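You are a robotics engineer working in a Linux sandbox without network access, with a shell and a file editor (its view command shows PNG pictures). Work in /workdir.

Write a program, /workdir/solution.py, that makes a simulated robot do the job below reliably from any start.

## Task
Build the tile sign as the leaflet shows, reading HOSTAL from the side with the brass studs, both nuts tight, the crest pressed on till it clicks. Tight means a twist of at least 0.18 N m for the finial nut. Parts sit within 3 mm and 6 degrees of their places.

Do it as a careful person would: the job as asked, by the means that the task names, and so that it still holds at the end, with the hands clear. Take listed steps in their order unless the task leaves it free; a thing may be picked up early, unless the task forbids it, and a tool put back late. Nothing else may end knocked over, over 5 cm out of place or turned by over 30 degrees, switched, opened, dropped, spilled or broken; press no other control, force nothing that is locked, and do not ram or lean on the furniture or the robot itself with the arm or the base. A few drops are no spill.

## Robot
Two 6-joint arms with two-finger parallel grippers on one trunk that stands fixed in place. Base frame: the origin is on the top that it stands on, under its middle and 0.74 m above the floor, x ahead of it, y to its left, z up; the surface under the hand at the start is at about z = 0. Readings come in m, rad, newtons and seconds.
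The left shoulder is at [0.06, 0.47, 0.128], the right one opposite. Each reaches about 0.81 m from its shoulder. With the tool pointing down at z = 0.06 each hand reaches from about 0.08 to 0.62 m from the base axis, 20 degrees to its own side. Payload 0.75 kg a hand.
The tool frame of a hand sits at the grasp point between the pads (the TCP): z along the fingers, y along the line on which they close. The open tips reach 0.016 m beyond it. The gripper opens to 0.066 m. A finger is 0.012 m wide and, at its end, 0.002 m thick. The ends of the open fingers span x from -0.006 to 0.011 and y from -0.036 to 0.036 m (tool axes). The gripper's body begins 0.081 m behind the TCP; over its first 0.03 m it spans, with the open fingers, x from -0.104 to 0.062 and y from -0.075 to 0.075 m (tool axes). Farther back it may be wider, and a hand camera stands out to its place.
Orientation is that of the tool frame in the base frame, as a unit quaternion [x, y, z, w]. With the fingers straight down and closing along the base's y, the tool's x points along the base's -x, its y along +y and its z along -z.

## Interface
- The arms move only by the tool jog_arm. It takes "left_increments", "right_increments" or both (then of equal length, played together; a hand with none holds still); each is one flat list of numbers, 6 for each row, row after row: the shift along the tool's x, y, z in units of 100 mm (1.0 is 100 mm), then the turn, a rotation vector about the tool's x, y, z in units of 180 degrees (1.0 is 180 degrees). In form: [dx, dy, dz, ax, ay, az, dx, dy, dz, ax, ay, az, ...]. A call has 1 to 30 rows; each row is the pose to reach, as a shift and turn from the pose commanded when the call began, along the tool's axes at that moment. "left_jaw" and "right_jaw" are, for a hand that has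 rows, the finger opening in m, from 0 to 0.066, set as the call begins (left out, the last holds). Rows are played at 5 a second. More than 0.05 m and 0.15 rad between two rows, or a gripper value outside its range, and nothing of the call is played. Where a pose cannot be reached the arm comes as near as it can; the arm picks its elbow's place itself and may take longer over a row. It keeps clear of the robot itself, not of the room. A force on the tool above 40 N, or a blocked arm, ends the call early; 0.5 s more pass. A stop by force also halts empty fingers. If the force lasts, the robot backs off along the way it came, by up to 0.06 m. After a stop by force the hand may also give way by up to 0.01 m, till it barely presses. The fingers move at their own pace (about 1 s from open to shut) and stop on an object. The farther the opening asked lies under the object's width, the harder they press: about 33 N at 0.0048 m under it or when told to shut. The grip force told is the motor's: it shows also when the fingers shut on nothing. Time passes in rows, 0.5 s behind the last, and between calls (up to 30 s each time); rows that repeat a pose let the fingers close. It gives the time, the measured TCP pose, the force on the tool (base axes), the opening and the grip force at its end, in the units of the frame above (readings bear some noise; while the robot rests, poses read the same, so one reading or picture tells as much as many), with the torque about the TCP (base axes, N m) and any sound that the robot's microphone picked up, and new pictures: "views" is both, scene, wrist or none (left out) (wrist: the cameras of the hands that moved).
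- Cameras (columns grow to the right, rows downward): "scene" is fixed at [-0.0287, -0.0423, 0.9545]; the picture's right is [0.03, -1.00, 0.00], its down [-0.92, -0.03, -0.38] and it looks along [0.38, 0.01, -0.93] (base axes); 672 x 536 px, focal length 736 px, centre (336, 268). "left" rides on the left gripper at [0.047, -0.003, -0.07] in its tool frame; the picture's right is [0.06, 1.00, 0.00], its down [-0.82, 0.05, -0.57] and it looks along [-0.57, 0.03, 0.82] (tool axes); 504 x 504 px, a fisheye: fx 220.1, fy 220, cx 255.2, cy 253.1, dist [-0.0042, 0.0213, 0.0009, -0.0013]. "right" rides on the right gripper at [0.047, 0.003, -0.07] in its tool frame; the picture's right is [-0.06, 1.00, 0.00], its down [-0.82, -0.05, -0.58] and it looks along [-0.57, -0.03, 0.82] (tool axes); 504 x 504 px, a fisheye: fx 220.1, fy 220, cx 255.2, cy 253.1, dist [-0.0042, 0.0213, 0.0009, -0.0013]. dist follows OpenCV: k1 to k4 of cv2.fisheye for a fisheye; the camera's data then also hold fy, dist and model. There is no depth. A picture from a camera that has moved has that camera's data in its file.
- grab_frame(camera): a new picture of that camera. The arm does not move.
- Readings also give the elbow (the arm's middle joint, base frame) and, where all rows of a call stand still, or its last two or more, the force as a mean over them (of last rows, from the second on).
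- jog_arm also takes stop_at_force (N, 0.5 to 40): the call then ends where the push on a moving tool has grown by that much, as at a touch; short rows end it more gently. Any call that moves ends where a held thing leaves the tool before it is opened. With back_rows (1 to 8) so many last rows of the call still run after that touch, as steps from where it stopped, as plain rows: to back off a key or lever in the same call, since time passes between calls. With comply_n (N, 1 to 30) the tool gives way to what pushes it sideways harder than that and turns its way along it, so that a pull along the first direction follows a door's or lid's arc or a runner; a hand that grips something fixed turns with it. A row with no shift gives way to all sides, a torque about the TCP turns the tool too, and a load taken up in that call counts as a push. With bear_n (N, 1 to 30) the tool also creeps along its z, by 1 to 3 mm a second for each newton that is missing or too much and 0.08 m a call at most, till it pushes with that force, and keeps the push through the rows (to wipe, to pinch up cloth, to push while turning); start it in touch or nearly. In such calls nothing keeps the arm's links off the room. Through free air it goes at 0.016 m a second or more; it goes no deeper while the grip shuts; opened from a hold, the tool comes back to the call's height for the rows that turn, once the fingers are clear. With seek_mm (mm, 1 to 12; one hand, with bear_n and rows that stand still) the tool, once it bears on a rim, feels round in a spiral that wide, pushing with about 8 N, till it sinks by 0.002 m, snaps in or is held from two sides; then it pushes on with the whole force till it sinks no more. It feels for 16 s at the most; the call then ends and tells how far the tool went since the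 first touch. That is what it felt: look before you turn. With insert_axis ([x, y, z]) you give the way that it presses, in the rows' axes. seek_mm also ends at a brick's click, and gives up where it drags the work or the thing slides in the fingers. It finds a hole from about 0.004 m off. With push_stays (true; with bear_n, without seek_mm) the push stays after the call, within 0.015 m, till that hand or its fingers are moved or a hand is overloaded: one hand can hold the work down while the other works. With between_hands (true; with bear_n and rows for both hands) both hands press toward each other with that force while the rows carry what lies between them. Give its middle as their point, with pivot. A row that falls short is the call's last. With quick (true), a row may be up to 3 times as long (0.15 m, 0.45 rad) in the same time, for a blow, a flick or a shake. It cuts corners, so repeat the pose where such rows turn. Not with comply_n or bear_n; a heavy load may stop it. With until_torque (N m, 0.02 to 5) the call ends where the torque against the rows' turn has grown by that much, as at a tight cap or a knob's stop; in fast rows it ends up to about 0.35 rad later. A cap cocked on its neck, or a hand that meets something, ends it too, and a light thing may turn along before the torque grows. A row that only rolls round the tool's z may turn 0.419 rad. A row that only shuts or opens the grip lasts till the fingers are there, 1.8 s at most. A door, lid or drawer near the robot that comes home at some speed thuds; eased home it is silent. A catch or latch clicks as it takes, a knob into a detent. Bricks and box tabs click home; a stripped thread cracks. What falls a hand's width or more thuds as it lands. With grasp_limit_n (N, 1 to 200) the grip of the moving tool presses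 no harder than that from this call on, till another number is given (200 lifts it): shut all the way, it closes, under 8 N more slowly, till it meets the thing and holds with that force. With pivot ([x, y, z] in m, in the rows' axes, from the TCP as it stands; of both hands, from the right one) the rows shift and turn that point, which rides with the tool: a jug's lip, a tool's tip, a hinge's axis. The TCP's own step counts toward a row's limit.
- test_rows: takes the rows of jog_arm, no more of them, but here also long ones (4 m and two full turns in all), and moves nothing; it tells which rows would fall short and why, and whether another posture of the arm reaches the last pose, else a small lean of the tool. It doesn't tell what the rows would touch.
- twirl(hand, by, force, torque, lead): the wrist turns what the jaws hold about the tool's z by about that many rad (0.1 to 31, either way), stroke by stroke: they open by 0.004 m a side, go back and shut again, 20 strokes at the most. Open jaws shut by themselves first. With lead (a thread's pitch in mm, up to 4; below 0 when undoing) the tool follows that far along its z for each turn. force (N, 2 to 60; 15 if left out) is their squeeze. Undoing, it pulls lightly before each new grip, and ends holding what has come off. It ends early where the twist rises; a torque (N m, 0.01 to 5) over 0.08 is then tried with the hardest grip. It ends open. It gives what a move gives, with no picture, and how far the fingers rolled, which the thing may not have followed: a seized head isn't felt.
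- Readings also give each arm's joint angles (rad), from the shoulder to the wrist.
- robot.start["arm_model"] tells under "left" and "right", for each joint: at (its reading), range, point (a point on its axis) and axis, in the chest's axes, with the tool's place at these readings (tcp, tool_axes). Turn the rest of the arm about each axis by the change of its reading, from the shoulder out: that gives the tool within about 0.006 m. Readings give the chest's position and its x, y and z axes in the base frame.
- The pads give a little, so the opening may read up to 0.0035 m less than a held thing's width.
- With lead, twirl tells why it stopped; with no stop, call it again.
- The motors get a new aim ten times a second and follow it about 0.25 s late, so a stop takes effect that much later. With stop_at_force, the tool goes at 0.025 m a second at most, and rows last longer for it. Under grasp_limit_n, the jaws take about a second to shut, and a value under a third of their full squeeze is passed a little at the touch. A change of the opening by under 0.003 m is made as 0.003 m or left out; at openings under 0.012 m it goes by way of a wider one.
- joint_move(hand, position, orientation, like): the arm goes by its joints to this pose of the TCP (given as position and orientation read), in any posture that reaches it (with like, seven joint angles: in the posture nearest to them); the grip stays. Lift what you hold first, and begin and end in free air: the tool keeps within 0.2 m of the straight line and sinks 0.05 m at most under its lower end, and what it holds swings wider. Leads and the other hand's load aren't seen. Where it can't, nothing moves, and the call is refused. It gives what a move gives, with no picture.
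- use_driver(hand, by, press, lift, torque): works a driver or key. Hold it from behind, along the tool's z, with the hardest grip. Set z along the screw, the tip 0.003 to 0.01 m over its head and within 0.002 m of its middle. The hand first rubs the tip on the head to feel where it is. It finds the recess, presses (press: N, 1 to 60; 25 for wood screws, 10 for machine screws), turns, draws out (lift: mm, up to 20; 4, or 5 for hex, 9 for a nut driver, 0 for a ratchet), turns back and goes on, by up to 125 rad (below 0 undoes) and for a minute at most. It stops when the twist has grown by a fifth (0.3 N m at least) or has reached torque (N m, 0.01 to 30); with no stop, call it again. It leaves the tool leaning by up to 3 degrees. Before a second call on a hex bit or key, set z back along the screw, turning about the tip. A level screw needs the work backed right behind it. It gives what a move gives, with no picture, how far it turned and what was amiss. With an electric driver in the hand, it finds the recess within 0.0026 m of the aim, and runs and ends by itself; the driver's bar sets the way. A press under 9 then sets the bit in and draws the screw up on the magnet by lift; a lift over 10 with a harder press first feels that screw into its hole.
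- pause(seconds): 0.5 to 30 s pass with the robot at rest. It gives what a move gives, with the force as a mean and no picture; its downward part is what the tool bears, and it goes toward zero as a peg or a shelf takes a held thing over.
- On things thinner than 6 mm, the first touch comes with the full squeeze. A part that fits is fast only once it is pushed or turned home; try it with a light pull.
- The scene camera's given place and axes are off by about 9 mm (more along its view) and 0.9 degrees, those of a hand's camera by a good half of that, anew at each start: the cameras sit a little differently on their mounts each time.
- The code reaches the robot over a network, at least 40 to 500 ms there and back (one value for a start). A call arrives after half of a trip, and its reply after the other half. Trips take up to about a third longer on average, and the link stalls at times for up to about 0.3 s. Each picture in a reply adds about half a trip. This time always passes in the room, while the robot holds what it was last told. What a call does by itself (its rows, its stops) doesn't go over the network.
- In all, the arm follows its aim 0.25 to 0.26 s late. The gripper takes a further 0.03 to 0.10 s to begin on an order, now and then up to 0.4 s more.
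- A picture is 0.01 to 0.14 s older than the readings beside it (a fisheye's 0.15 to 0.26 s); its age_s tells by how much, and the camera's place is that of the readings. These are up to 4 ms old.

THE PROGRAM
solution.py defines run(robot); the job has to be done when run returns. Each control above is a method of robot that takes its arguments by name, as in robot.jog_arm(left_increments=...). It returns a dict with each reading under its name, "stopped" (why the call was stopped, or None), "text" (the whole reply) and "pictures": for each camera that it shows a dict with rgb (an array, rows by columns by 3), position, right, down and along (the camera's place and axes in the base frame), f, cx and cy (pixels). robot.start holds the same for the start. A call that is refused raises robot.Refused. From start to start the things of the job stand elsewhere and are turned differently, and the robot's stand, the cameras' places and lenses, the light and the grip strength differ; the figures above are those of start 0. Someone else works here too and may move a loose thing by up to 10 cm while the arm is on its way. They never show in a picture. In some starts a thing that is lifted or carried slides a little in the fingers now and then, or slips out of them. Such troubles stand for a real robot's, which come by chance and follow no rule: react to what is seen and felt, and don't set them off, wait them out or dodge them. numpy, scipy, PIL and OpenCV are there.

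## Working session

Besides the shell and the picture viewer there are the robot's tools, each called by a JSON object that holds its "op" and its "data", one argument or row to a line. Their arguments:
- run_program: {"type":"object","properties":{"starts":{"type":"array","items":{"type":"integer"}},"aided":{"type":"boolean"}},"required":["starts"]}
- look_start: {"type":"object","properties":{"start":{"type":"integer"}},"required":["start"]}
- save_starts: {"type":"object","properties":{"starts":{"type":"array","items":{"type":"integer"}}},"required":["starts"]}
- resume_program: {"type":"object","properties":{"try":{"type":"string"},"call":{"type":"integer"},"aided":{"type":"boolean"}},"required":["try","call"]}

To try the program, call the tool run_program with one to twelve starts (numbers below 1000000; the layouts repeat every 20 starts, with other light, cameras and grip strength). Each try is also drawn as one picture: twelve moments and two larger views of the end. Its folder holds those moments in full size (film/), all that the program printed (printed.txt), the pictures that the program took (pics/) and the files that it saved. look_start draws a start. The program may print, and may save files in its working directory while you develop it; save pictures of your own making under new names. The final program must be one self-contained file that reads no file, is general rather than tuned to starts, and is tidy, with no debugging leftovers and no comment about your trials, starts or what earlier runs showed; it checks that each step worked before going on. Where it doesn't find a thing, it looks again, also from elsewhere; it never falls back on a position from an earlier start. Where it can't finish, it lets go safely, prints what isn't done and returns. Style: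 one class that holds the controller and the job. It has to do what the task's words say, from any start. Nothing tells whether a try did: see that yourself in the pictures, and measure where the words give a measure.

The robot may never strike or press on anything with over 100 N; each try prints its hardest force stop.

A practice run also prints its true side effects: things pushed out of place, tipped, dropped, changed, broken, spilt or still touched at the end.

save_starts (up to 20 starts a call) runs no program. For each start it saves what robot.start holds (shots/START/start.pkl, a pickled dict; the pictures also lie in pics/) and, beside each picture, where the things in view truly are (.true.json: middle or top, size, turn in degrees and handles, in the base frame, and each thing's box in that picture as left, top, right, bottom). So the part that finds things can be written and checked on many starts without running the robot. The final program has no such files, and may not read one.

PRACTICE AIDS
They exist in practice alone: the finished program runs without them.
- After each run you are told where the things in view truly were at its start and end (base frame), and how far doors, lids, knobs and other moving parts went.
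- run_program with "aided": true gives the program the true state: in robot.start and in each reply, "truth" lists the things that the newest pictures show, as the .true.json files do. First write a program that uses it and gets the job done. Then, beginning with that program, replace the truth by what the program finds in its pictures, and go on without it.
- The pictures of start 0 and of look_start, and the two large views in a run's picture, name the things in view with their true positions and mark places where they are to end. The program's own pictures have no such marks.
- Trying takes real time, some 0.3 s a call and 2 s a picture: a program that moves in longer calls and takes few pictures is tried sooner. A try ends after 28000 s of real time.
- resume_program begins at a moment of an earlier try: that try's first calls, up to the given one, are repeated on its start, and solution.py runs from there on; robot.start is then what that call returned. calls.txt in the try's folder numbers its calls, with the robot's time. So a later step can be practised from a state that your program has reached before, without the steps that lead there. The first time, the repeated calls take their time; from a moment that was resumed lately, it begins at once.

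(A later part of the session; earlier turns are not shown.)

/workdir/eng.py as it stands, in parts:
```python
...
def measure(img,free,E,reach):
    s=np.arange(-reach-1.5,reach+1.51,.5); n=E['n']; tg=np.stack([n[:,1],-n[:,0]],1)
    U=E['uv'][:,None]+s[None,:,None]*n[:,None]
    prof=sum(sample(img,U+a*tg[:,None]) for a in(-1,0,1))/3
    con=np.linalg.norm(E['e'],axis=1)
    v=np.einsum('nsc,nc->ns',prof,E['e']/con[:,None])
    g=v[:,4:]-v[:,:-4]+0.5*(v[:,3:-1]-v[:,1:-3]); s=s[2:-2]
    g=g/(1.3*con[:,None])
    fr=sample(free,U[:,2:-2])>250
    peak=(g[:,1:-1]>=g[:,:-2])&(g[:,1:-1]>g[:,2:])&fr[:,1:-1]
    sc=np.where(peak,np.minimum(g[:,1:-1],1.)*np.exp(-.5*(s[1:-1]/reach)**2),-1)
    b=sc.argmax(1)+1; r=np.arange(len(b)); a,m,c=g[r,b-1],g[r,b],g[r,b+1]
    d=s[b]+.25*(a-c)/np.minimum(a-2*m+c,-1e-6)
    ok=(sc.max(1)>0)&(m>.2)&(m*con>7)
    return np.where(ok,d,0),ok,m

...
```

{"op": "run_program", "data": {
  "starts": [4,6,11,13,15,19]
}}

```text
start 4: the program ran to its end; ended at 33 s after 34 calls; force stops 0; side effects: none; picture: runs/009_start4/film.png
truly, at the start (base frame, m): sign stand middle [0.363, -0.129, 0.067], turned -91.0 degrees; blue letter tile middle [0.371, 0.211, 0.05], turned -91.0 degrees; yellow letter tile middle [0.407, -0.386, 0.05], turned -91.0 degrees; green letter tile middle [0.355, -0.469, 0.05], turned -91.0 degrees; orange letter tile middle [0.319, 0.127, 0.05], turned -91.0 degrees; red letter tile middle [0.419, 0.124, 0.05], turned -91.0 degrees; purple letter tile middle [0.307, -0.383, 0.05], turned -91.0 degrees; top bar middle [0.253, -0.127, 0.032], turned -91.0 degrees; finial nut middle [0.369, 0.328, 0.011], turned 111.0 degrees; finial nut middle [0.256, -0.434, 0.027], turned -104.0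 degrees; flower crest middle [0.46, -0.345, 0.022], turned -27.0 degrees; beige work board middle [0.358, -0.129, 0.013], turned -91.0 degrees; tile sign leaflet middle [0.647, -0.077, 0.133], turned -91.0 degrees
truly, at the end (base frame, m): sign stand middle [0.363, -0.129, 0.067], turned -91.0 degrees; blue letter tile middle [0.371, 0.211, 0.05], turned -91.0 degrees; yellow letter tile middle [0.407, -0.386, 0.05], turned -91.0 degrees; green letter tile middle [0.355, -0.469, 0.05], turned -91.0 degrees; orange letter tile middle [0.319, 0.127, 0.05], turned -91.0 degrees; red letter tile middle [0.419, 0.124, 0.05], turned -91.0 degrees; purple letter tile middle [0.307, -0.383, 0.05], turned -91.0 degrees; top bar middle [0.253, -0.127, 0.032], turned -91.0 degrees; finial nut middle [0.369, 0.328, 0.011], turned 111.0 degrees; finial nut middle [0.256, -0.434, 0.027], turned -104.0 degrees; flower crest middle [0.46, -0.345, 0.022], turned -27.0 degrees; beige work board middle [0.358, -0.129, 0.013], turned -91.0 degrees
/workdir/runs/009_start4 True 2

start 6: the program ran to its end; ended at 36 s after 34 calls; force stops 0; side effects: none; picture: runs/009_start6/film.png
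truly, at the start (base frame, m): sign stand middle [0.335, 0.052, 0.067], turned 97.0 degrees; blue letter tile middle [0.336, 0.385, 0.05], turned -88.0 degrees; yellow letter tile middle [0.41, -0.208, 0.05], turned -88.0 degrees; green letter tile middle [0.363, -0.295, 0.05], turned -88.0 degrees; orange letter tile middle [0.29, 0.298, 0.05], turned -88.0 degrees; red letter tile middle [0.39, 0.302, 0.05], turned -88.0 degrees; purple letter tile middle [0.31, -0.212, 0.05], turned -88.0 degrees; top bar middle [0.24, 0.041, 0.032], turned -88.0 degrees; finial nut middle [0.19, 0.263, 0.027], turned 170.0 degrees; finial nut middle [0.375, -0.182, 0.027], turned 86.0 degrees; flower crest middle [0.468, 0.127, 0.022], turned 74.0 degrees; beige work board middle [0.345, 0.045, 0.013], turned -88.0 degrees; tile sign leaflet middle [0.647, 0.013, 0.133], turned -90.0 degrees
truly, at the end (base frame, m): sign stand middle [0.335, 0.052, 0.067], turned 97.0 degrees; blue letter tile middle [0.336, 0.385, 0.05], turned -88.0 degrees; yellow letter tile middle [0.41, -0.208, 0.05], turned -88.0 degrees; green letter tile middle [0.363, -0.295, 0.05], turned -88.0 degrees; orange letter tile middle [0.29, 0.298, 0.05], turned -88.0 degrees; red letter tile middle [0.39, 0.302, 0.05], turned -88.0 degrees; purple letter tile middle [0.31, -0.212, 0.05], turned -88.0 degrees; top bar middle [0.24, 0.041, 0.032], turned -88.0 degrees; finial nut middle [0.19, 0.263, 0.027], turned 170.0 degrees; finial nut middle [0.375, -0.182, 0.027], turned 86.0 degrees; flower crest middle [0.468, 0.127, 0.022], turned 74.0 degrees; beige work board middle [0.345, 0.045, 0.013], turned -88.0 degrees
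/workdir/runs/009_start6 True 2

start 11: the program ran to its end; ended at 34 s after 34 calls; force stops 0; side effects: none; picture: runs/009_start11/film.png
truly, at the start (base frame, m): sign stand middle [0.417, -0.025, 0.067], turned -85.0 degrees; blue letter tile middle [0.366, 0.327, 0.05], turned -90.0 degrees; yellow letter tile middle [0.415, -0.268, 0.05], turned -90.0 degrees; green letter tile middle [0.365, -0.353, 0.05], turned -90.0 degrees; orange letter tile middle [0.316, 0.242, 0.05], turned -90.0 degrees; red letter tile middle [0.416, 0.242, 0.05], turned -90.0 degrees; purple letter tile middle [0.315, -0.268, 0.05], turned -90.0 degrees; top bar middle [0.255, -0.013, 0.032], turned -90.0 degrees; finial nut middle [0.372, 0.387, 0.027], turned 18.0 degrees; finial nut middle [0.208, -0.109, 0.027], turned -18.0 degrees; flower crest middle [0.288, -0.362, 0.022], turned 137.0 degrees; beige work board middle [0.36, -0.013, 0.013], turned -90.0 degrees; tile sign leaflet middle [0.64, 0.0, 0.133], turned -90.0 degrees
truly, at the end (base frame, m): sign stand middle [0.417, -0.025, 0.067], turned -85.0 degrees; blue letter tile middle [0.366, 0.327, 0.05], turned -90.0 degrees; yellow letter tile middle [0.415, -0.268, 0.05], turned -90.0 degrees; green letter tile middle [0.365, -0.353, 0.05], turned -90.0 degrees; orange letter tile middle [0.316, 0.242, 0.05], turned -90.0 degrees; red letter tile middle [0.416, 0.242, 0.05], turned -90.0 degrees; purple letter tile middle [0.315, -0.268, 0.05], turned -90.0 degrees; top bar middle [0.255, -0.013, 0.032], turned -90.0 degrees; finial nut middle [0.372, 0.387, 0.027], turned 18.0 degrees; finial nut middle [0.208, -0.109, 0.027], turned -18.0 degrees; flower crest middle [0.288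, -0.362, 0.022], turned 137.0 degrees; beige work board middle [0.36, -0.013, 0.013], turned -90.0 degrees
/workdir/runs/009_start11 True 2

start 13: the program ran to its end; ended at 33 s after 34 calls; force stops 0; side effects: none; picture: runs/009_start13/film.png
truly, at the start (base frame, m): sign stand middle [0.364, 0.029, 0.067], turned -90.0 degrees; blue letter tile middle [0.361, 0.369, 0.05], turned -90.0 degrees; yellow letter tile middle [0.415, -0.225, 0.05], turned -90.0 degrees; green letter tile middle [0.366, -0.311, 0.05], turned -90.0 degrees; orange letter tile middle [0.312, 0.284, 0.05], turned -90.0 degrees; red letter tile middle [0.412, 0.285, 0.05], turned -90.0 degrees; purple letter tile middle [0.315, -0.226, 0.05], turned -90.0 degrees; top bar middle [0.254, 0.029, 0.032], turned -90.0 degrees; finial nut middle [0.407, 0.446, 0.027], turned -156.0 degrees; finial nut middle [0.167, 0.017, 0.011], turned 72.0 degrees; flower crest middle [0.487, -0.099, 0.022], turned -167.0 degrees; beige work board middle [0.359, 0.029, 0.013], turned -90.0 degrees; tile sign leaflet middle [0.64, 0.05, 0.133], turned -90.0 degrees
truly, at the end (base frame, m): sign stand middle [0.364, 0.029, 0.067], turned -90.0 degrees; blue letter tile middle [0.361, 0.369, 0.05], turned -90.0 degrees; yellow letter tile middle [0.415, -0.225, 0.05], turned -90.0 degrees; green letter tile middle [0.366, -0.311, 0.05], turned -90.0 degrees; orange letter tile middle [0.312, 0.284, 0.05], turned -90.0 degrees; red letter tile middle [0.412, 0.285, 0.05], turned -90.0 degrees; purple letter tile middle [0.315, -0.226, 0.05], turned -90.0 degrees; top bar middle [0.254, 0.029, 0.032], turned -90.0 degrees; finial nut middle [0.407, 0.446, 0.027],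 turned -156.0 degrees; finial nut middle [0.167, 0.017, 0.011], turned 72.0 degrees; flower crest middle [0.487, -0.099, 0.022], turned -167.0 degrees; beige work board middle [0.359, 0.029, 0.013], turned -90.0 degrees
/workdir/runs/009_start13 True 2

start 15: the program ran to its end; ended at 36 s after 34 calls; force stops 0; side effects: none; picture: runs/009_start15/film.png
truly, at the start (base frame, m): sign stand middle [0.375, 0.0, 0.067], turned -90.0 degrees; blue letter tile middle [0.375, 0.34, 0.05], turned -90.0 degrees; yellow letter tile middle [0.425, -0.255, 0.05], turned -90.0 degrees; green letter tile middle [0.375, -0.34, 0.05], turned -90.0 degrees; orange letter tile middle [0.325, 0.255, 0.05], turned -90.0 degrees; red letter tile middle [0.425, 0.255, 0.05], turned -90.0 degrees; purple letter tile middle [0.325, -0.255, 0.05], turned -90.0 degrees; top bar middle [0.265, 0.0, 0.032], turned -90.0 degrees; finial nut middle [0.487, 0.003, 0.027], turned -103.0 degrees; finial nut middle [0.381, -0.392, 0.027], turned 174.0 degrees; flower crest middle [0.195, -0.059, 0.017], turned 120.0 degrees; beige work board middle [0.37, 0.0, 0.013], turned -90.0 degrees; tile sign leaflet middle [0.644, -0.019, 0.133], turned -91.0 degrees
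truly, at the end (base frame, m): sign stand middle [0.375, 0.0, 0.067], turned -90.0 degrees; blue letter tile middle [0.375, 0.34, 0.05], turned -90.0 degrees; yellow letter tile middle [0.425, -0.255, 0.05], turned -90.0 degrees; green letter tile middle [0.375, -0.34, 0.05], turned -90.0 degrees; orange letter tile middle [0.325, 0.255, 0.05], turned -90.0 degrees; red letter tile middle [0.425, 0.255, 0.05], turned -90.0 degrees; purple letter tile middle [0.325, -0.255, 0.05], turned -90.0 degrees; top bar middle [0.265, 0.0, 0.032], turned -90.0 degrees; finial nut middle [0.487, 0.003, 0.027], turned -103.0 degrees; finial nut middle [0.381, -0.392, 0.027], turned 174.0 degrees; flower crest middle [0.195, -0.059, 0.017], turned 120.0 degrees
/workdir/runs/009_start15 True 2

start 19: the program ran to its end; ended at 47 s after 34 calls; force stops 0; side effects: none; picture: runs/009_start19/film.png
truly, at the start (base frame, m): sign stand middle [0.302, 0.009, 0.067], turned -89.0 degrees; blue letter tile middle [0.347, 0.328, 0.05], turned -90.0 degrees; yellow letter tile middle [0.398, -0.267, 0.05], turned -90.0 degrees; green letter tile middle [0.348, -0.352, 0.05], turned -90.0 degrees; orange letter tile middle [0.297, 0.243, 0.05], turned -90.0 degrees; red letter tile middle [0.397, 0.243, 0.05], turned -90.0 degrees; purple letter tile middle [0.298, -0.267, 0.05], turned -90.0 degrees; top bar middle [0.238, -0.012, 0.032], turned -90.0 degrees; finial nut middle [0.378, 0.136, 0.027], turned -116.0 degrees; finial nut middle [0.397, 0.061, 0.027], turned -178.0 degrees; flower crest middle [0.457, -0.22, 0.022], turned -171.0 degrees; beige work board middle [0.343, -0.012, 0.013], turned -90.0 degrees; tile sign leaflet middle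 [0.629, 0.002, 0.133], turned -88.0 degrees
truly, at the end (base frame, m): sign stand middle [0.302, 0.009, 0.067], turned -89.0 degrees; blue letter tile middle [0.347, 0.328, 0.05], turned -90.0 degrees; yellow letter tile middle [0.398, -0.267, 0.05], turned -90.0 degrees; green letter tile middle [0.348, -0.352, 0.05], turned -90.0 degrees; orange letter tile middle [0.297, 0.243, 0.05], turned -90.0 degrees; red letter tile middle [0.397, 0.243, 0.05], turned -90.0 degrees; purple letter tile middle [0.298, -0.267, 0.05], turned -90.0 degrees; top bar middle [0.238, -0.012, 0.032], turned -90.0 degrees; finial nut middle [0.378, 0.136, 0.027], turned -116.0 degrees; finial nut middle [0.397, 0.061, 0.027], turned -178.0 degrees; flower crest middle [0.457, -0.22, 0.022], turned -171.0 degrees; beige work board middle [0.343, -0.012, 0.013], turned -90.0 degrees
/workdir/runs/009_start19 True 2
```

```bash
cd /workdir
python -c "
import pickle,numpy as np,cv2
L=pickle.load(open('runs/009_start6/log.pkl','rb'))
ims=[r['pictures'][h]['rgb'][:330,:,::-1] for k,h,r in L[1:]]
ims=[ims[i] for i in (0,2,3,4,5,1,6,7,9)]
cv2.imwrite('v/a.jpg',np.vstack([np.hstack(ims[i*3:i*3+3]) for i in range(3)]))
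"
```

```text
(no output)
```

View /workdir/v/a.jpg

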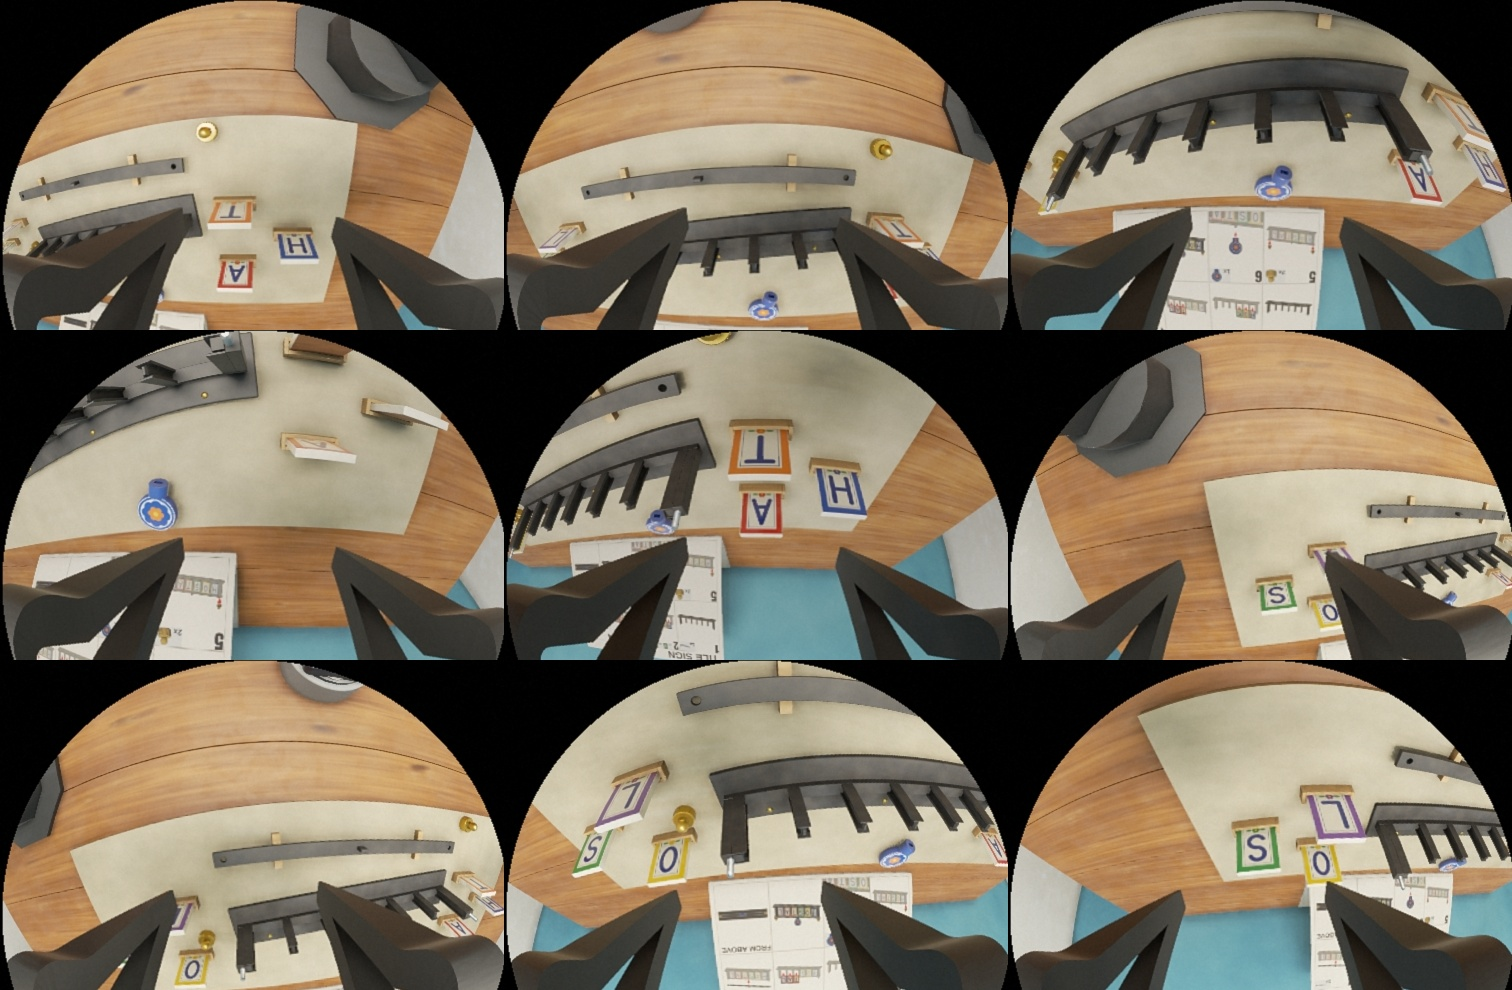

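```bash
mkdir -p /workdir/src && cd /workdir/src && cat > a_geo.py <<'EOF'
"""Builds the HOSTAL tile sign with two arms, guided by the hand cameras.

Every part is modelled as a few convex solids. Parts are found by their colours, and a Kalman
filter then fits their edges in each picture, learning the arms' joint errors as it goes. A
search over grasps picks the way to each part's place: directly, by way of the board, or from
hand to hand. Shapes are written in millimetres; everything else is in metres and radians.
"""
import functools
import heapq
import itertools
from types import SimpleNamespace as Record

import cv2
import numpy as np
from scipy.spatial import ConvexHull
from scipy.spatial.transform import Rotation

X, Y, Z = np.eye(3)
MM, DEG = 0.001, np.pi / 180


# ---------------------------------------------------------------------------------- geometry

def unit(vectors):
    return vectors / np.maximum(np.linalg.norm(vectors, axis=-1, keepdims=True), 1e-12)


def pose(position=(0, 0, 0), rotation=np.eye(3)):
    """One 4 x 4 pose, or a stack of them."""
    position = np.asarray(position, float)
    result = np.zeros(np.broadcast_shapes(position.shape[:-1], rotation.shape[:-2]) + (4, 4))
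    result[..., :3, :3], result[..., :3, 3], result[..., 3, 3] = rotation, position, 1
    return result


def turn(axis, angle=1.0):
    vectors = np.asarray(angle)[..., None] * axis
    matrices = Rotation.from_rotvec(vectors.reshape(-1, 3)).as_matrix()
    return pose(rotation=matrices.reshape(vectors.shape[:-1] + (3, 3)))


def inverse(frame):
    back = np.swapaxes(frame[..., :3, :3], -1, -2)
    return pose(-(back @ frame[..., :3, 3:])[..., 0], back)


def apply(frame, points):
    return points @ np.swapaxes(frame[..., :3, :3], -1, -2) + (
        frame[:3, 3] if frame.ndim == 2 else frame[..., None, :3, 3])


def nudge(frame, step):
    """Shifts a frame by step[:3] and turns it about its own origin by step[3:]."""
    return pose(frame[..., :3, 3] + step[..., :3], (turn(step[..., 3:]) @ frame)[..., :3, :3])


def difference(frame, start):
    """The step that nudges start onto frame."""
    rotation = frame[..., :3, :3] @ np.swapaxes(start[..., :3, :3], -1, -2)
    return np.concatenate([frame[..., :3, 3] - start[..., :3, 3],
                           Rotation.from_matrix(rotation).as_rotvec()], -1)


def tool_pose(position, along, across):
    """The tool frame with the fingers along one direction, closing nearly along another."""
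    along = unit(np.asarray(along, float))
    side = unit(np.cross(across, along))
    return pose(position, np.column_stack([side, np.cross(along, side), along]))


def project(lens, points):
    """Fisheye pixels of points given in the camera's frame."""
    radius = np.maximum(np.hypot(points[..., 0], points[..., 1]), 1e-9)
    angle = np.arctan2(radius, points[..., 2])
    scale = angle * distortion(lens, angle) / radius
    return points[..., :2] * scale[..., None] * lens.focus + lens.centre


def sight_lines(lens, pixels):
    """Unit directions, in the camera's frame, of fisheye pixels."""
    flat = (pixels - lens.centre) / lens.focus
    angle = radius = np.maximum(np.linalg.norm(flat, axis=-1, keepdims=True), 1e-9)
    for _ in range(5):
        angle = radius / distortion(lens, angle)
    return np.concatenate([flat * np.sin(angle) / radius, np.cos(angle)], -1)


def distortion(lens, angle):
    square = np.minimum(angle * angle, 2.2)
    k1, k2, k3, k4 = lens.terms
    return 1 + square * (k1 + square * (k2 + square * (k3 + square * k4)))


# -------------------------------------------------------------------------------------- arms

CHAIN = ((Z, (0, 0, 0)), (Y, (0.06, 0, 0.3)), (Y, (0, 0, 0.3)),
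         (Z, (0, 0, 0)), (Y, (0, 0, 0)), (Z, (0, 0, 0.1998)))
LOWEST = np.array([-2.4, -1.6, 0.46, -2.75, 0.3, -2.92])
HIGHEST = np.array([2.4, 1.17, 2.85, 2.75, 2.1, 2.92])
FRICTION = np.array([4, 11, 2, 2.5, 2, 4]) / 1000   # how far each joint trails its command


def links(shoulder, joints):
    """The frames from the shoulder to the tool; frame i lies on the axis of joint i."""
    frames = [pose(shoulder)]
    for (axis, reach), angle in zip(CHAIN, np.moveaxis(joints, -1, 0)):
        frames.append(frames[-1] @ turn(axis, angle) @ pose(reach))
    return frames


def joints_for(shoulder, tool):
    """Elbow-up joint angles for tool poses; out of reach gives a straight arm."""
    (ahead, _, up), fore, hand = CHAIN[1][1], CHAIN[2][1][2], CHAIN[5][1][2]
    upper, crook = np.hypot(ahead, up), np.arctan2(ahead, up)
    x, y, z = np.moveaxis(tool[..., :3, 3] - hand * tool[..., :3, 2] - shoulder, -1, 0)
    span, lean, heading = np.sqrt(x * x + y * y + z * z), np.arctan2(np.hypot(x, y), z), np.arctan2(y, x)
    first = lean - np.arccos(np.clip((upper**2 + span**2 - fore**2) / (2 * upper * span), -1, 1))
    second = lean + np.arccos(np.clip((fore**2 + span**2 - upper**2) / (2 * fore * span), -1, 1))
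    rest = inverse(turn(Z, heading) @ turn(Y, second)) @ tool
    return np.stack([heading, first - crook, second - first + crook,
                     np.arctan2(rest[..., 1, 2], rest[..., 0, 2]),
                     np.arccos(np.clip(rest[..., 2, 2], -1, 1)),
                     np.arctan2(rest[..., 2, 1], -rest[..., 2, 0])], -1)


def strain(joints):
    """How awkward a posture is; infinite beyond the joints' working range."""
    room = np.minimum(joints - LOWEST, HIGHEST - joints)
    cost = (np.maximum(1 - room / 0.35, 0) ** 2).sum(-1) + 0.03 * (joints[..., 3::2] ** 2).sum(-1)
    return np.where(room.min(-1) > 0, cost, np.inf)


EOF
cat > b_shapes.py <<'EOF'
# ------------------------------------------------------------------------------------ shapes

PAINTS = dict(
    unknown=(0, 0, 0), room=(170, 185, 190), table=(190, 133, 78), board=(200, 192, 160),
    wood=(205, 165, 105), paper=(225, 220, 212), iron=(85, 82, 80), hole=(25, 25, 25),
    steel=(190, 195, 200), brass=(190, 150, 40), cobalt=(65, 95, 175), glaze=(240, 238, 230),
    clay=(150, 95, 60), cream=(215, 205, 185), H=(50, 65, 150), O=(225, 190, 50),
    S=(60, 140, 65), T=(225, 130, 60), A=(180, 50, 40), L=(145, 90, 165))
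PAINT = {name: index for index, name in enumerate(PAINTS)}
COLOURS = np.array(list(PAINTS.values()), np.float32)

WORD = 'HOSTAL'
BOARD_TOP = 12 * MM
HOLDERS = ((5, 340), (55, -255), (5, -340), (-45, 255), (55, 255), (-45, -255))
PITCH, RAIL_TOP, POST_TOP, END_TOP, STUD_TOP, STUD_OUT = 56, 14.5, 73, 91.5, 109, 177
BAR_THICK, TENON_TOP, STEM_END = 6, 19, 41.5


def solid(corners, paint, faces=(), outlined=True):
    """A convex solid with samples of its edges and its skin; faces are (normal, other paint)."""
    corners = np.array(corners, float) * MM
    hull = ConvexHull(corners)
    planes, face = np.unique(hull.equations.round(7), axis=0, return_inverse=True)
    face = face.ravel()
    paints = np.full(len(planes), PAINT[paint])
    for normal, other in faces:
        paints[planes[:, :3] @ normal > 0.99] = PAINT[other]
    edges = []
    for one, corner in np.ndindex(hull.neighbors.shape):
        sides = face[[one, hull.neighbors[one, corner]]]
        if sides[0] < sides[1]:
            start, end = corners[np.delete(hull.simplices[one], corner)]
            count = min(int(np.linalg.norm(end - start) / 0.0025) + 1, 110)
            edges += [(start + (end - start) * (k + 0.5) / count, unit(end - start), *planes[sides, :3])
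                      for k in range(count)]
    triangles = corners[hull.simplices]
    areas = np.linalg.norm(np.cross(*(triangles[:, 1:] - triangles[:, :1]).swapaxes(0, 1)), axis=1) / 2
    count = int(np.clip(hull.area / 3e-5, 60, 700))
    chosen = np.searchsorted(np.cumsum(areas) / areas.sum(), (np.arange(count) + 0.5) / count)
    mix = np.random.default_rng(0).dirichlet(np.ones(3), count)
    skin = np.column_stack([np.einsum('nk,nkc->nc', mix, triangles[chosen]), planes[face[chosen], :3],
                            np.full(count, hull.area / count), paints[face[chosen]]])
    centre = (corners.min(0) + corners.max(0)) / 2
    return Record(corners=corners, planes=planes, paints=paints, edges=np.array(edges), skin=skin,
                  centre=centre, radius=np.linalg.norm(corners - centre, axis=1).max(),
                  outlined=outlined and paint != 'unknown')


def box(x, y, z, paint, **options):
    return solid(list(itertools.product(x, y, z)), paint, **options)


def lathe(profile, paint, at=(0, 0, 0), axis=2, sides=24, **options):
    """A round solid from (radius, height) pairs."""
    angles = np.arange(sides) * 2 * np.pi / sides
    grow = 2 / (1 + np.cos(np.pi / sides))
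    corners = [(grow * radius * np.cos(angle), grow * radius * np.sin(angle), height)
               for radius, height in profile for angle in angles]
    return solid(np.roll(corners, axis + 1, axis=1) + at, paint, **options)


def ball(radius, paint, at, sides=12):
    angles = np.linspace(0, np.pi, sides // 2 + 1)
    return lathe(list(zip(radius * np.sin(angles), radius * np.cos(angles))), paint, at, sides=sides)


def shape(*solids):
    """Solids joined into one rigid shape."""
    sizes = [len(each.planes) for each in solids]
    body = Record(solids=solids, planes=np.vstack([each.planes for each in solids]),
                  starts=np.cumsum([0] + sizes[:-1]),
                  centres=np.array([each.centre for each in solids]),
                  radii=np.array([each.radius for each in solids]),
                  corners=np.vstack([each.corners for each in solids]),
                  edges=np.vstack([each.edges[:None if each.outlined else 0] for each in solids]))
    skin = np.vstack([each.skin for each in solids])
    body.skin = skin[distance(body, skin[:, :3] + 2e-5 * skin[:, 3:6]) > 0]
    body.points = np.vstack([body.corners, body.skin[:, :3]] + [each.edges[::2, 0] for each in solids])
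    return body


def distance(body, points):
    """How far points lie outside a shape, a little less than true near its corners."""
    heights = points @ body.planes[:, :3].T + body.planes[:, 3]
    return np.maximum.reduceat(heights, body.starts, axis=1).min(1)


def board_shape():
    holders = [box((x - 9, x + 9), (y - 30, y + 30), (12, 26), 'wood') for x, y in HOLDERS]
    rests = [box((-128, -82), (y - 5, y + 5), (12, 22), 'wood') for y in (-110, 110)]
    body = shape(box((-165, 165), (-420, 420), (0, 12), 'clay', faces=[(Z, 'board')]), *holders, *rests)
    body.points = body.points[body.points[:, 2] > BOARD_TOP + MM]
    return body


def leaflet_shape():
    corners = [(x, y, z) for x, z in ((0, 0), (96, 265), (193, 0)) for y in (-210, 210)]
    return shape(solid(corners, 'paper'))


def stand_shape():
    """The brass studs are on the -x side, and the word runs toward -y."""
    solids = [box((-35, 35), (-192, 192), (0, 6), 'iron'),
              box((-7.5, 7.5), (-184, 184), (6, RAIL_TOP), 'iron')]
    flanges = ((-7.5, -4.75), (4.75, 7.5))
    for y in PITCH * np.arange(-2, 3):
        solids += [box(x, (y - 6, y + 6), (RAIL_TOP, POST_TOP), 'iron') for x in flanges]
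        solids.append(box((-4.75, 4.75), (y - 2.4, y + 2.4), (RAIL_TOP, 66), 'iron', outlined=False))
    for end in (-1, 1):
        solids += [box(x, (end * 162, end * 175), (RAIL_TOP, END_TOP), 'iron') for x in flanges]
        solids += [box((-7.5, 7.5), (end * 175, end * 184), (RAIL_TOP, END_TOP), 'iron'),
                   box((-4.75, 4.75), (end * 165.6, end * 175), (RAIL_TOP, 84), 'iron', outlined=False),
                   lathe(((2.8, END_TOP), (2.8, STUD_TOP)), 'steel', (0, end * STUD_OUT, 0), sides=12)]
    return shape(*solids, *[ball(2.2, 'brass', (-25, y, 6.8), sides=8) for y in (-140, 0, 140)])


def bar_shape():
    holes = [lathe(((3.8, 5), (3.8, BAR_THICK + 0.05)), 'hole', (0, y, 0), sides=16)
             for y in (-STUD_OUT, STUD_OUT)]
    return shape(box((-10, 10), (-190, 190), (0, BAR_THICK), 'iron'),
                 box((-2.5, 2.5), (-5, 5), (BAR_THICK, TENON_TOP), 'iron'), *holes)


def tile_shape(letter):
    """The letter is on the -x face, inside a border of the tile's own colour."""
    return shape(box((-4, 4), (-25, 25), (0, 75), 'glaze', faces=[(-X, letter), (X, 'clay')]),
                 box((-4.05, -3), (-20, 20), (5, 70), 'cream', outlined=False))


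def nut_shape():
    return shape(lathe(((13, 0), (13, 13.7)), 'brass'),
                 lathe(((6, 13.7), (6, 17)), 'brass', sides=12, outlined=False),
                 ball(7, 'brass', (0, 0, 23), sides=16))


def crest_shape():
    """The flower is on the -x face; the origin is the middle of the disc."""
    return shape(lathe(((26, -5.5), (26, 5.5)), 'cobalt', axis=0, sides=40),
                 lathe(((11.5, -STEM_END), (11.5, -23)), 'cobalt'))


def robot_shape(shoulders):
    """The arms' feet and the camera pole between them."""
    solids = [lathe(((60, 0), (60, 900)), 'unknown', sides=8)]
    for x, y, z in np.array(shoulders) / MM:
        solids += [lathe(((120, 0), (120, 14)), 'unknown', (x, y, 0), sides=8),
                   lathe(((75, 0), (75, z - 40)), 'unknown', (x, y, 0), sides=8)]
    return shape(*solids)


@functools.lru_cache(maxsize=None)
def hand_shape(opening_mm):
    solids = [box((-40, 42), (-78, 78), (-112, -78), 'unknown'),
              box((40, 66), (-12, 12), (-110, -65), 'unknown'),
              box((-106, -40), (-25, 25), (-152, -98), 'unknown'),
              box((-40, 42), (-40, 40), (-235, -112), 'unknown')]
    tip, knuckle, root = (-2.5, 8.5, 2, 16), (-21, 20, 24, -34), (-32, 32, 26, -55)
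    for side in (-1, 1):
        for sections in ((tip, knuckle), (knuckle, root, (-32, 32, 26, -80))):
            solids.append(solid([(x, side * (opening_mm / 2 + y), z) for back, front, thick, z in sections
                                 for x in (back, front) for y in (0, thick)], 'unknown'))
    return shape(*solids)


LIMB = shape(box((-35, 35), (-35, 35), (-330, 0), 'unknown'))

# The fingers' outline in the hand's own camera: ends (x, y from the inner face, z) and span used.
FINGER_OUTLINE = (((17.6, 24.1, -34.1), (7.8, 2, 15.2), np.linspace(0.25, 0.96, 30)),
                  ((8.1, 0, 15.95), (-2.1, 0, 15.95), np.linspace(0.15, 0.85, 10)),
                  ((-2.1, 0, 15.95), (-28.1, 7.25, -55.1), np.linspace(0.04, 0.85, 40)))


# ---------------------------------------------------------------------------------- pictures

def cast(scene, eye, directions):
    """Depth, paint and shaded colour of what each ray meets among (shape, pose) pairs."""
    depth = eye[2] / np.maximum(-directions[:, 2], 1e-3)
    ground = eye[:2] + depth[:, None] * directions[:, :2]
    on_table = (np.abs(ground - (0.3, 0)) < (0.42, 0.66)).all(1)
    paint = np.where(on_table, PAINT['table'], PAINT['room'])
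    upward = np.ones(len(directions))
    for body, frame in scene:
        origin, local = apply(inverse(frame), eye), directions @ frame[:3, :3]
        toward = body.centres - origin
        near = (toward @ local.T) ** 2 > ((toward ** 2).sum(1) - body.radii ** 2)[:, None]
        for each, passing in zip(body.solids, near):
            rays = np.flatnonzero(passing)
            if len(rays):
                slope = local[rays] @ each.planes[:, :3].T + 1e-12
                crossing = -(each.planes[:, :3] @ origin + each.planes[:, 3]) / slope
                entering = np.where(slope < 0, crossing, -np.inf)
                entry, face = entering.max(1), entering.argmax(1)
                hit = (entry > 0) & (entry < np.where(slope > 0, crossing, np.inf).min(1)) & (entry < depth[rays])
                rays, face = rays[hit], face[hit]
                depth[rays], paint[rays] = entry[hit], each.paints[face]
                upward[rays] = each.planes[face, :3] @ frame[2, :3]
    return depth, paint, shaded(paint, upward)


def shaded(paint, upward):
    return COLOURS[paint] * (0.68 + 0.32 * np.clip(upward, -0.3, 1))[..., None]


def sample(image, pixels):
    """Reads an image between its pixels; outside it reads zero."""
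    grid = pixels.reshape(len(pixels), -1, 2).astype(np.float32)
    return cv2.remap(image, grid, None, cv2.INTER_LINEAR).reshape(pixels.shape[:-1] + image.shape[2:])


def tint(colour):
    """Colour coordinates in which hue counts for more than brightness."""
    red, green, blue = np.moveaxis(np.asarray(colour, np.float32), -1, 0)
    total = red + green + blue + 20
    return np.stack([(red - green) / total, (green - blue) / total, 0.08 * np.log(total)], -1)


def search_edges(image, free, edges, reach):
    """Looks across each expected edge for its step in colour: the offsets, and which were found."""
    span = np.ceil(reach.max()) + 1.5
    offsets = np.arange(-span, span + 0.1, 0.5)
    lines = edges.pixels[:, None] + offsets[:, None] * edges.normals[:, None]
    along = edges.normals[:, None, ::-1] * (1, -1)
    colours = sum(sample(image, lines + side * along) for side in (-1, 0, 1)) / 3
    strength = np.linalg.norm(edges.steps, axis=1)
    level = np.einsum('nsc,nc->ns', colours, edges.steps / strength[:, None] ** 2)
    rise = (level[:, 4:] - level[:, :-4] + 0.5 * (level[:, 3:-1] - level[:, 1:-3])) / 1.3
    before, here, after, offsets = rise[:, :-2], rise[:, 1:-1], rise[:, 2:], offsets[3:-3]
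    peaks = (here >= before) & (here > after) & (np.abs(offsets) <= reach[:, None])
    peaks &= sample(free, lines[:, 3:-3]) > 0.99
    merit = np.where(peaks, np.minimum(here, 1) * np.exp(-0.5 * (offsets / reach[:, None]) ** 2), -1)
    best = np.arange(len(merit)), merit.argmax(1)
    bend = np.minimum(before[best] - 2 * here[best] + after[best], -1e-6)
    found = (merit[best] > 0) & (here[best] > 0.2) & (here[best] * strength > 7)
    return np.where(found, offsets[best[1]] + 0.25 * (before[best] - after[best]) / bend, 0), found


EOF
```

```text
(no output)
```

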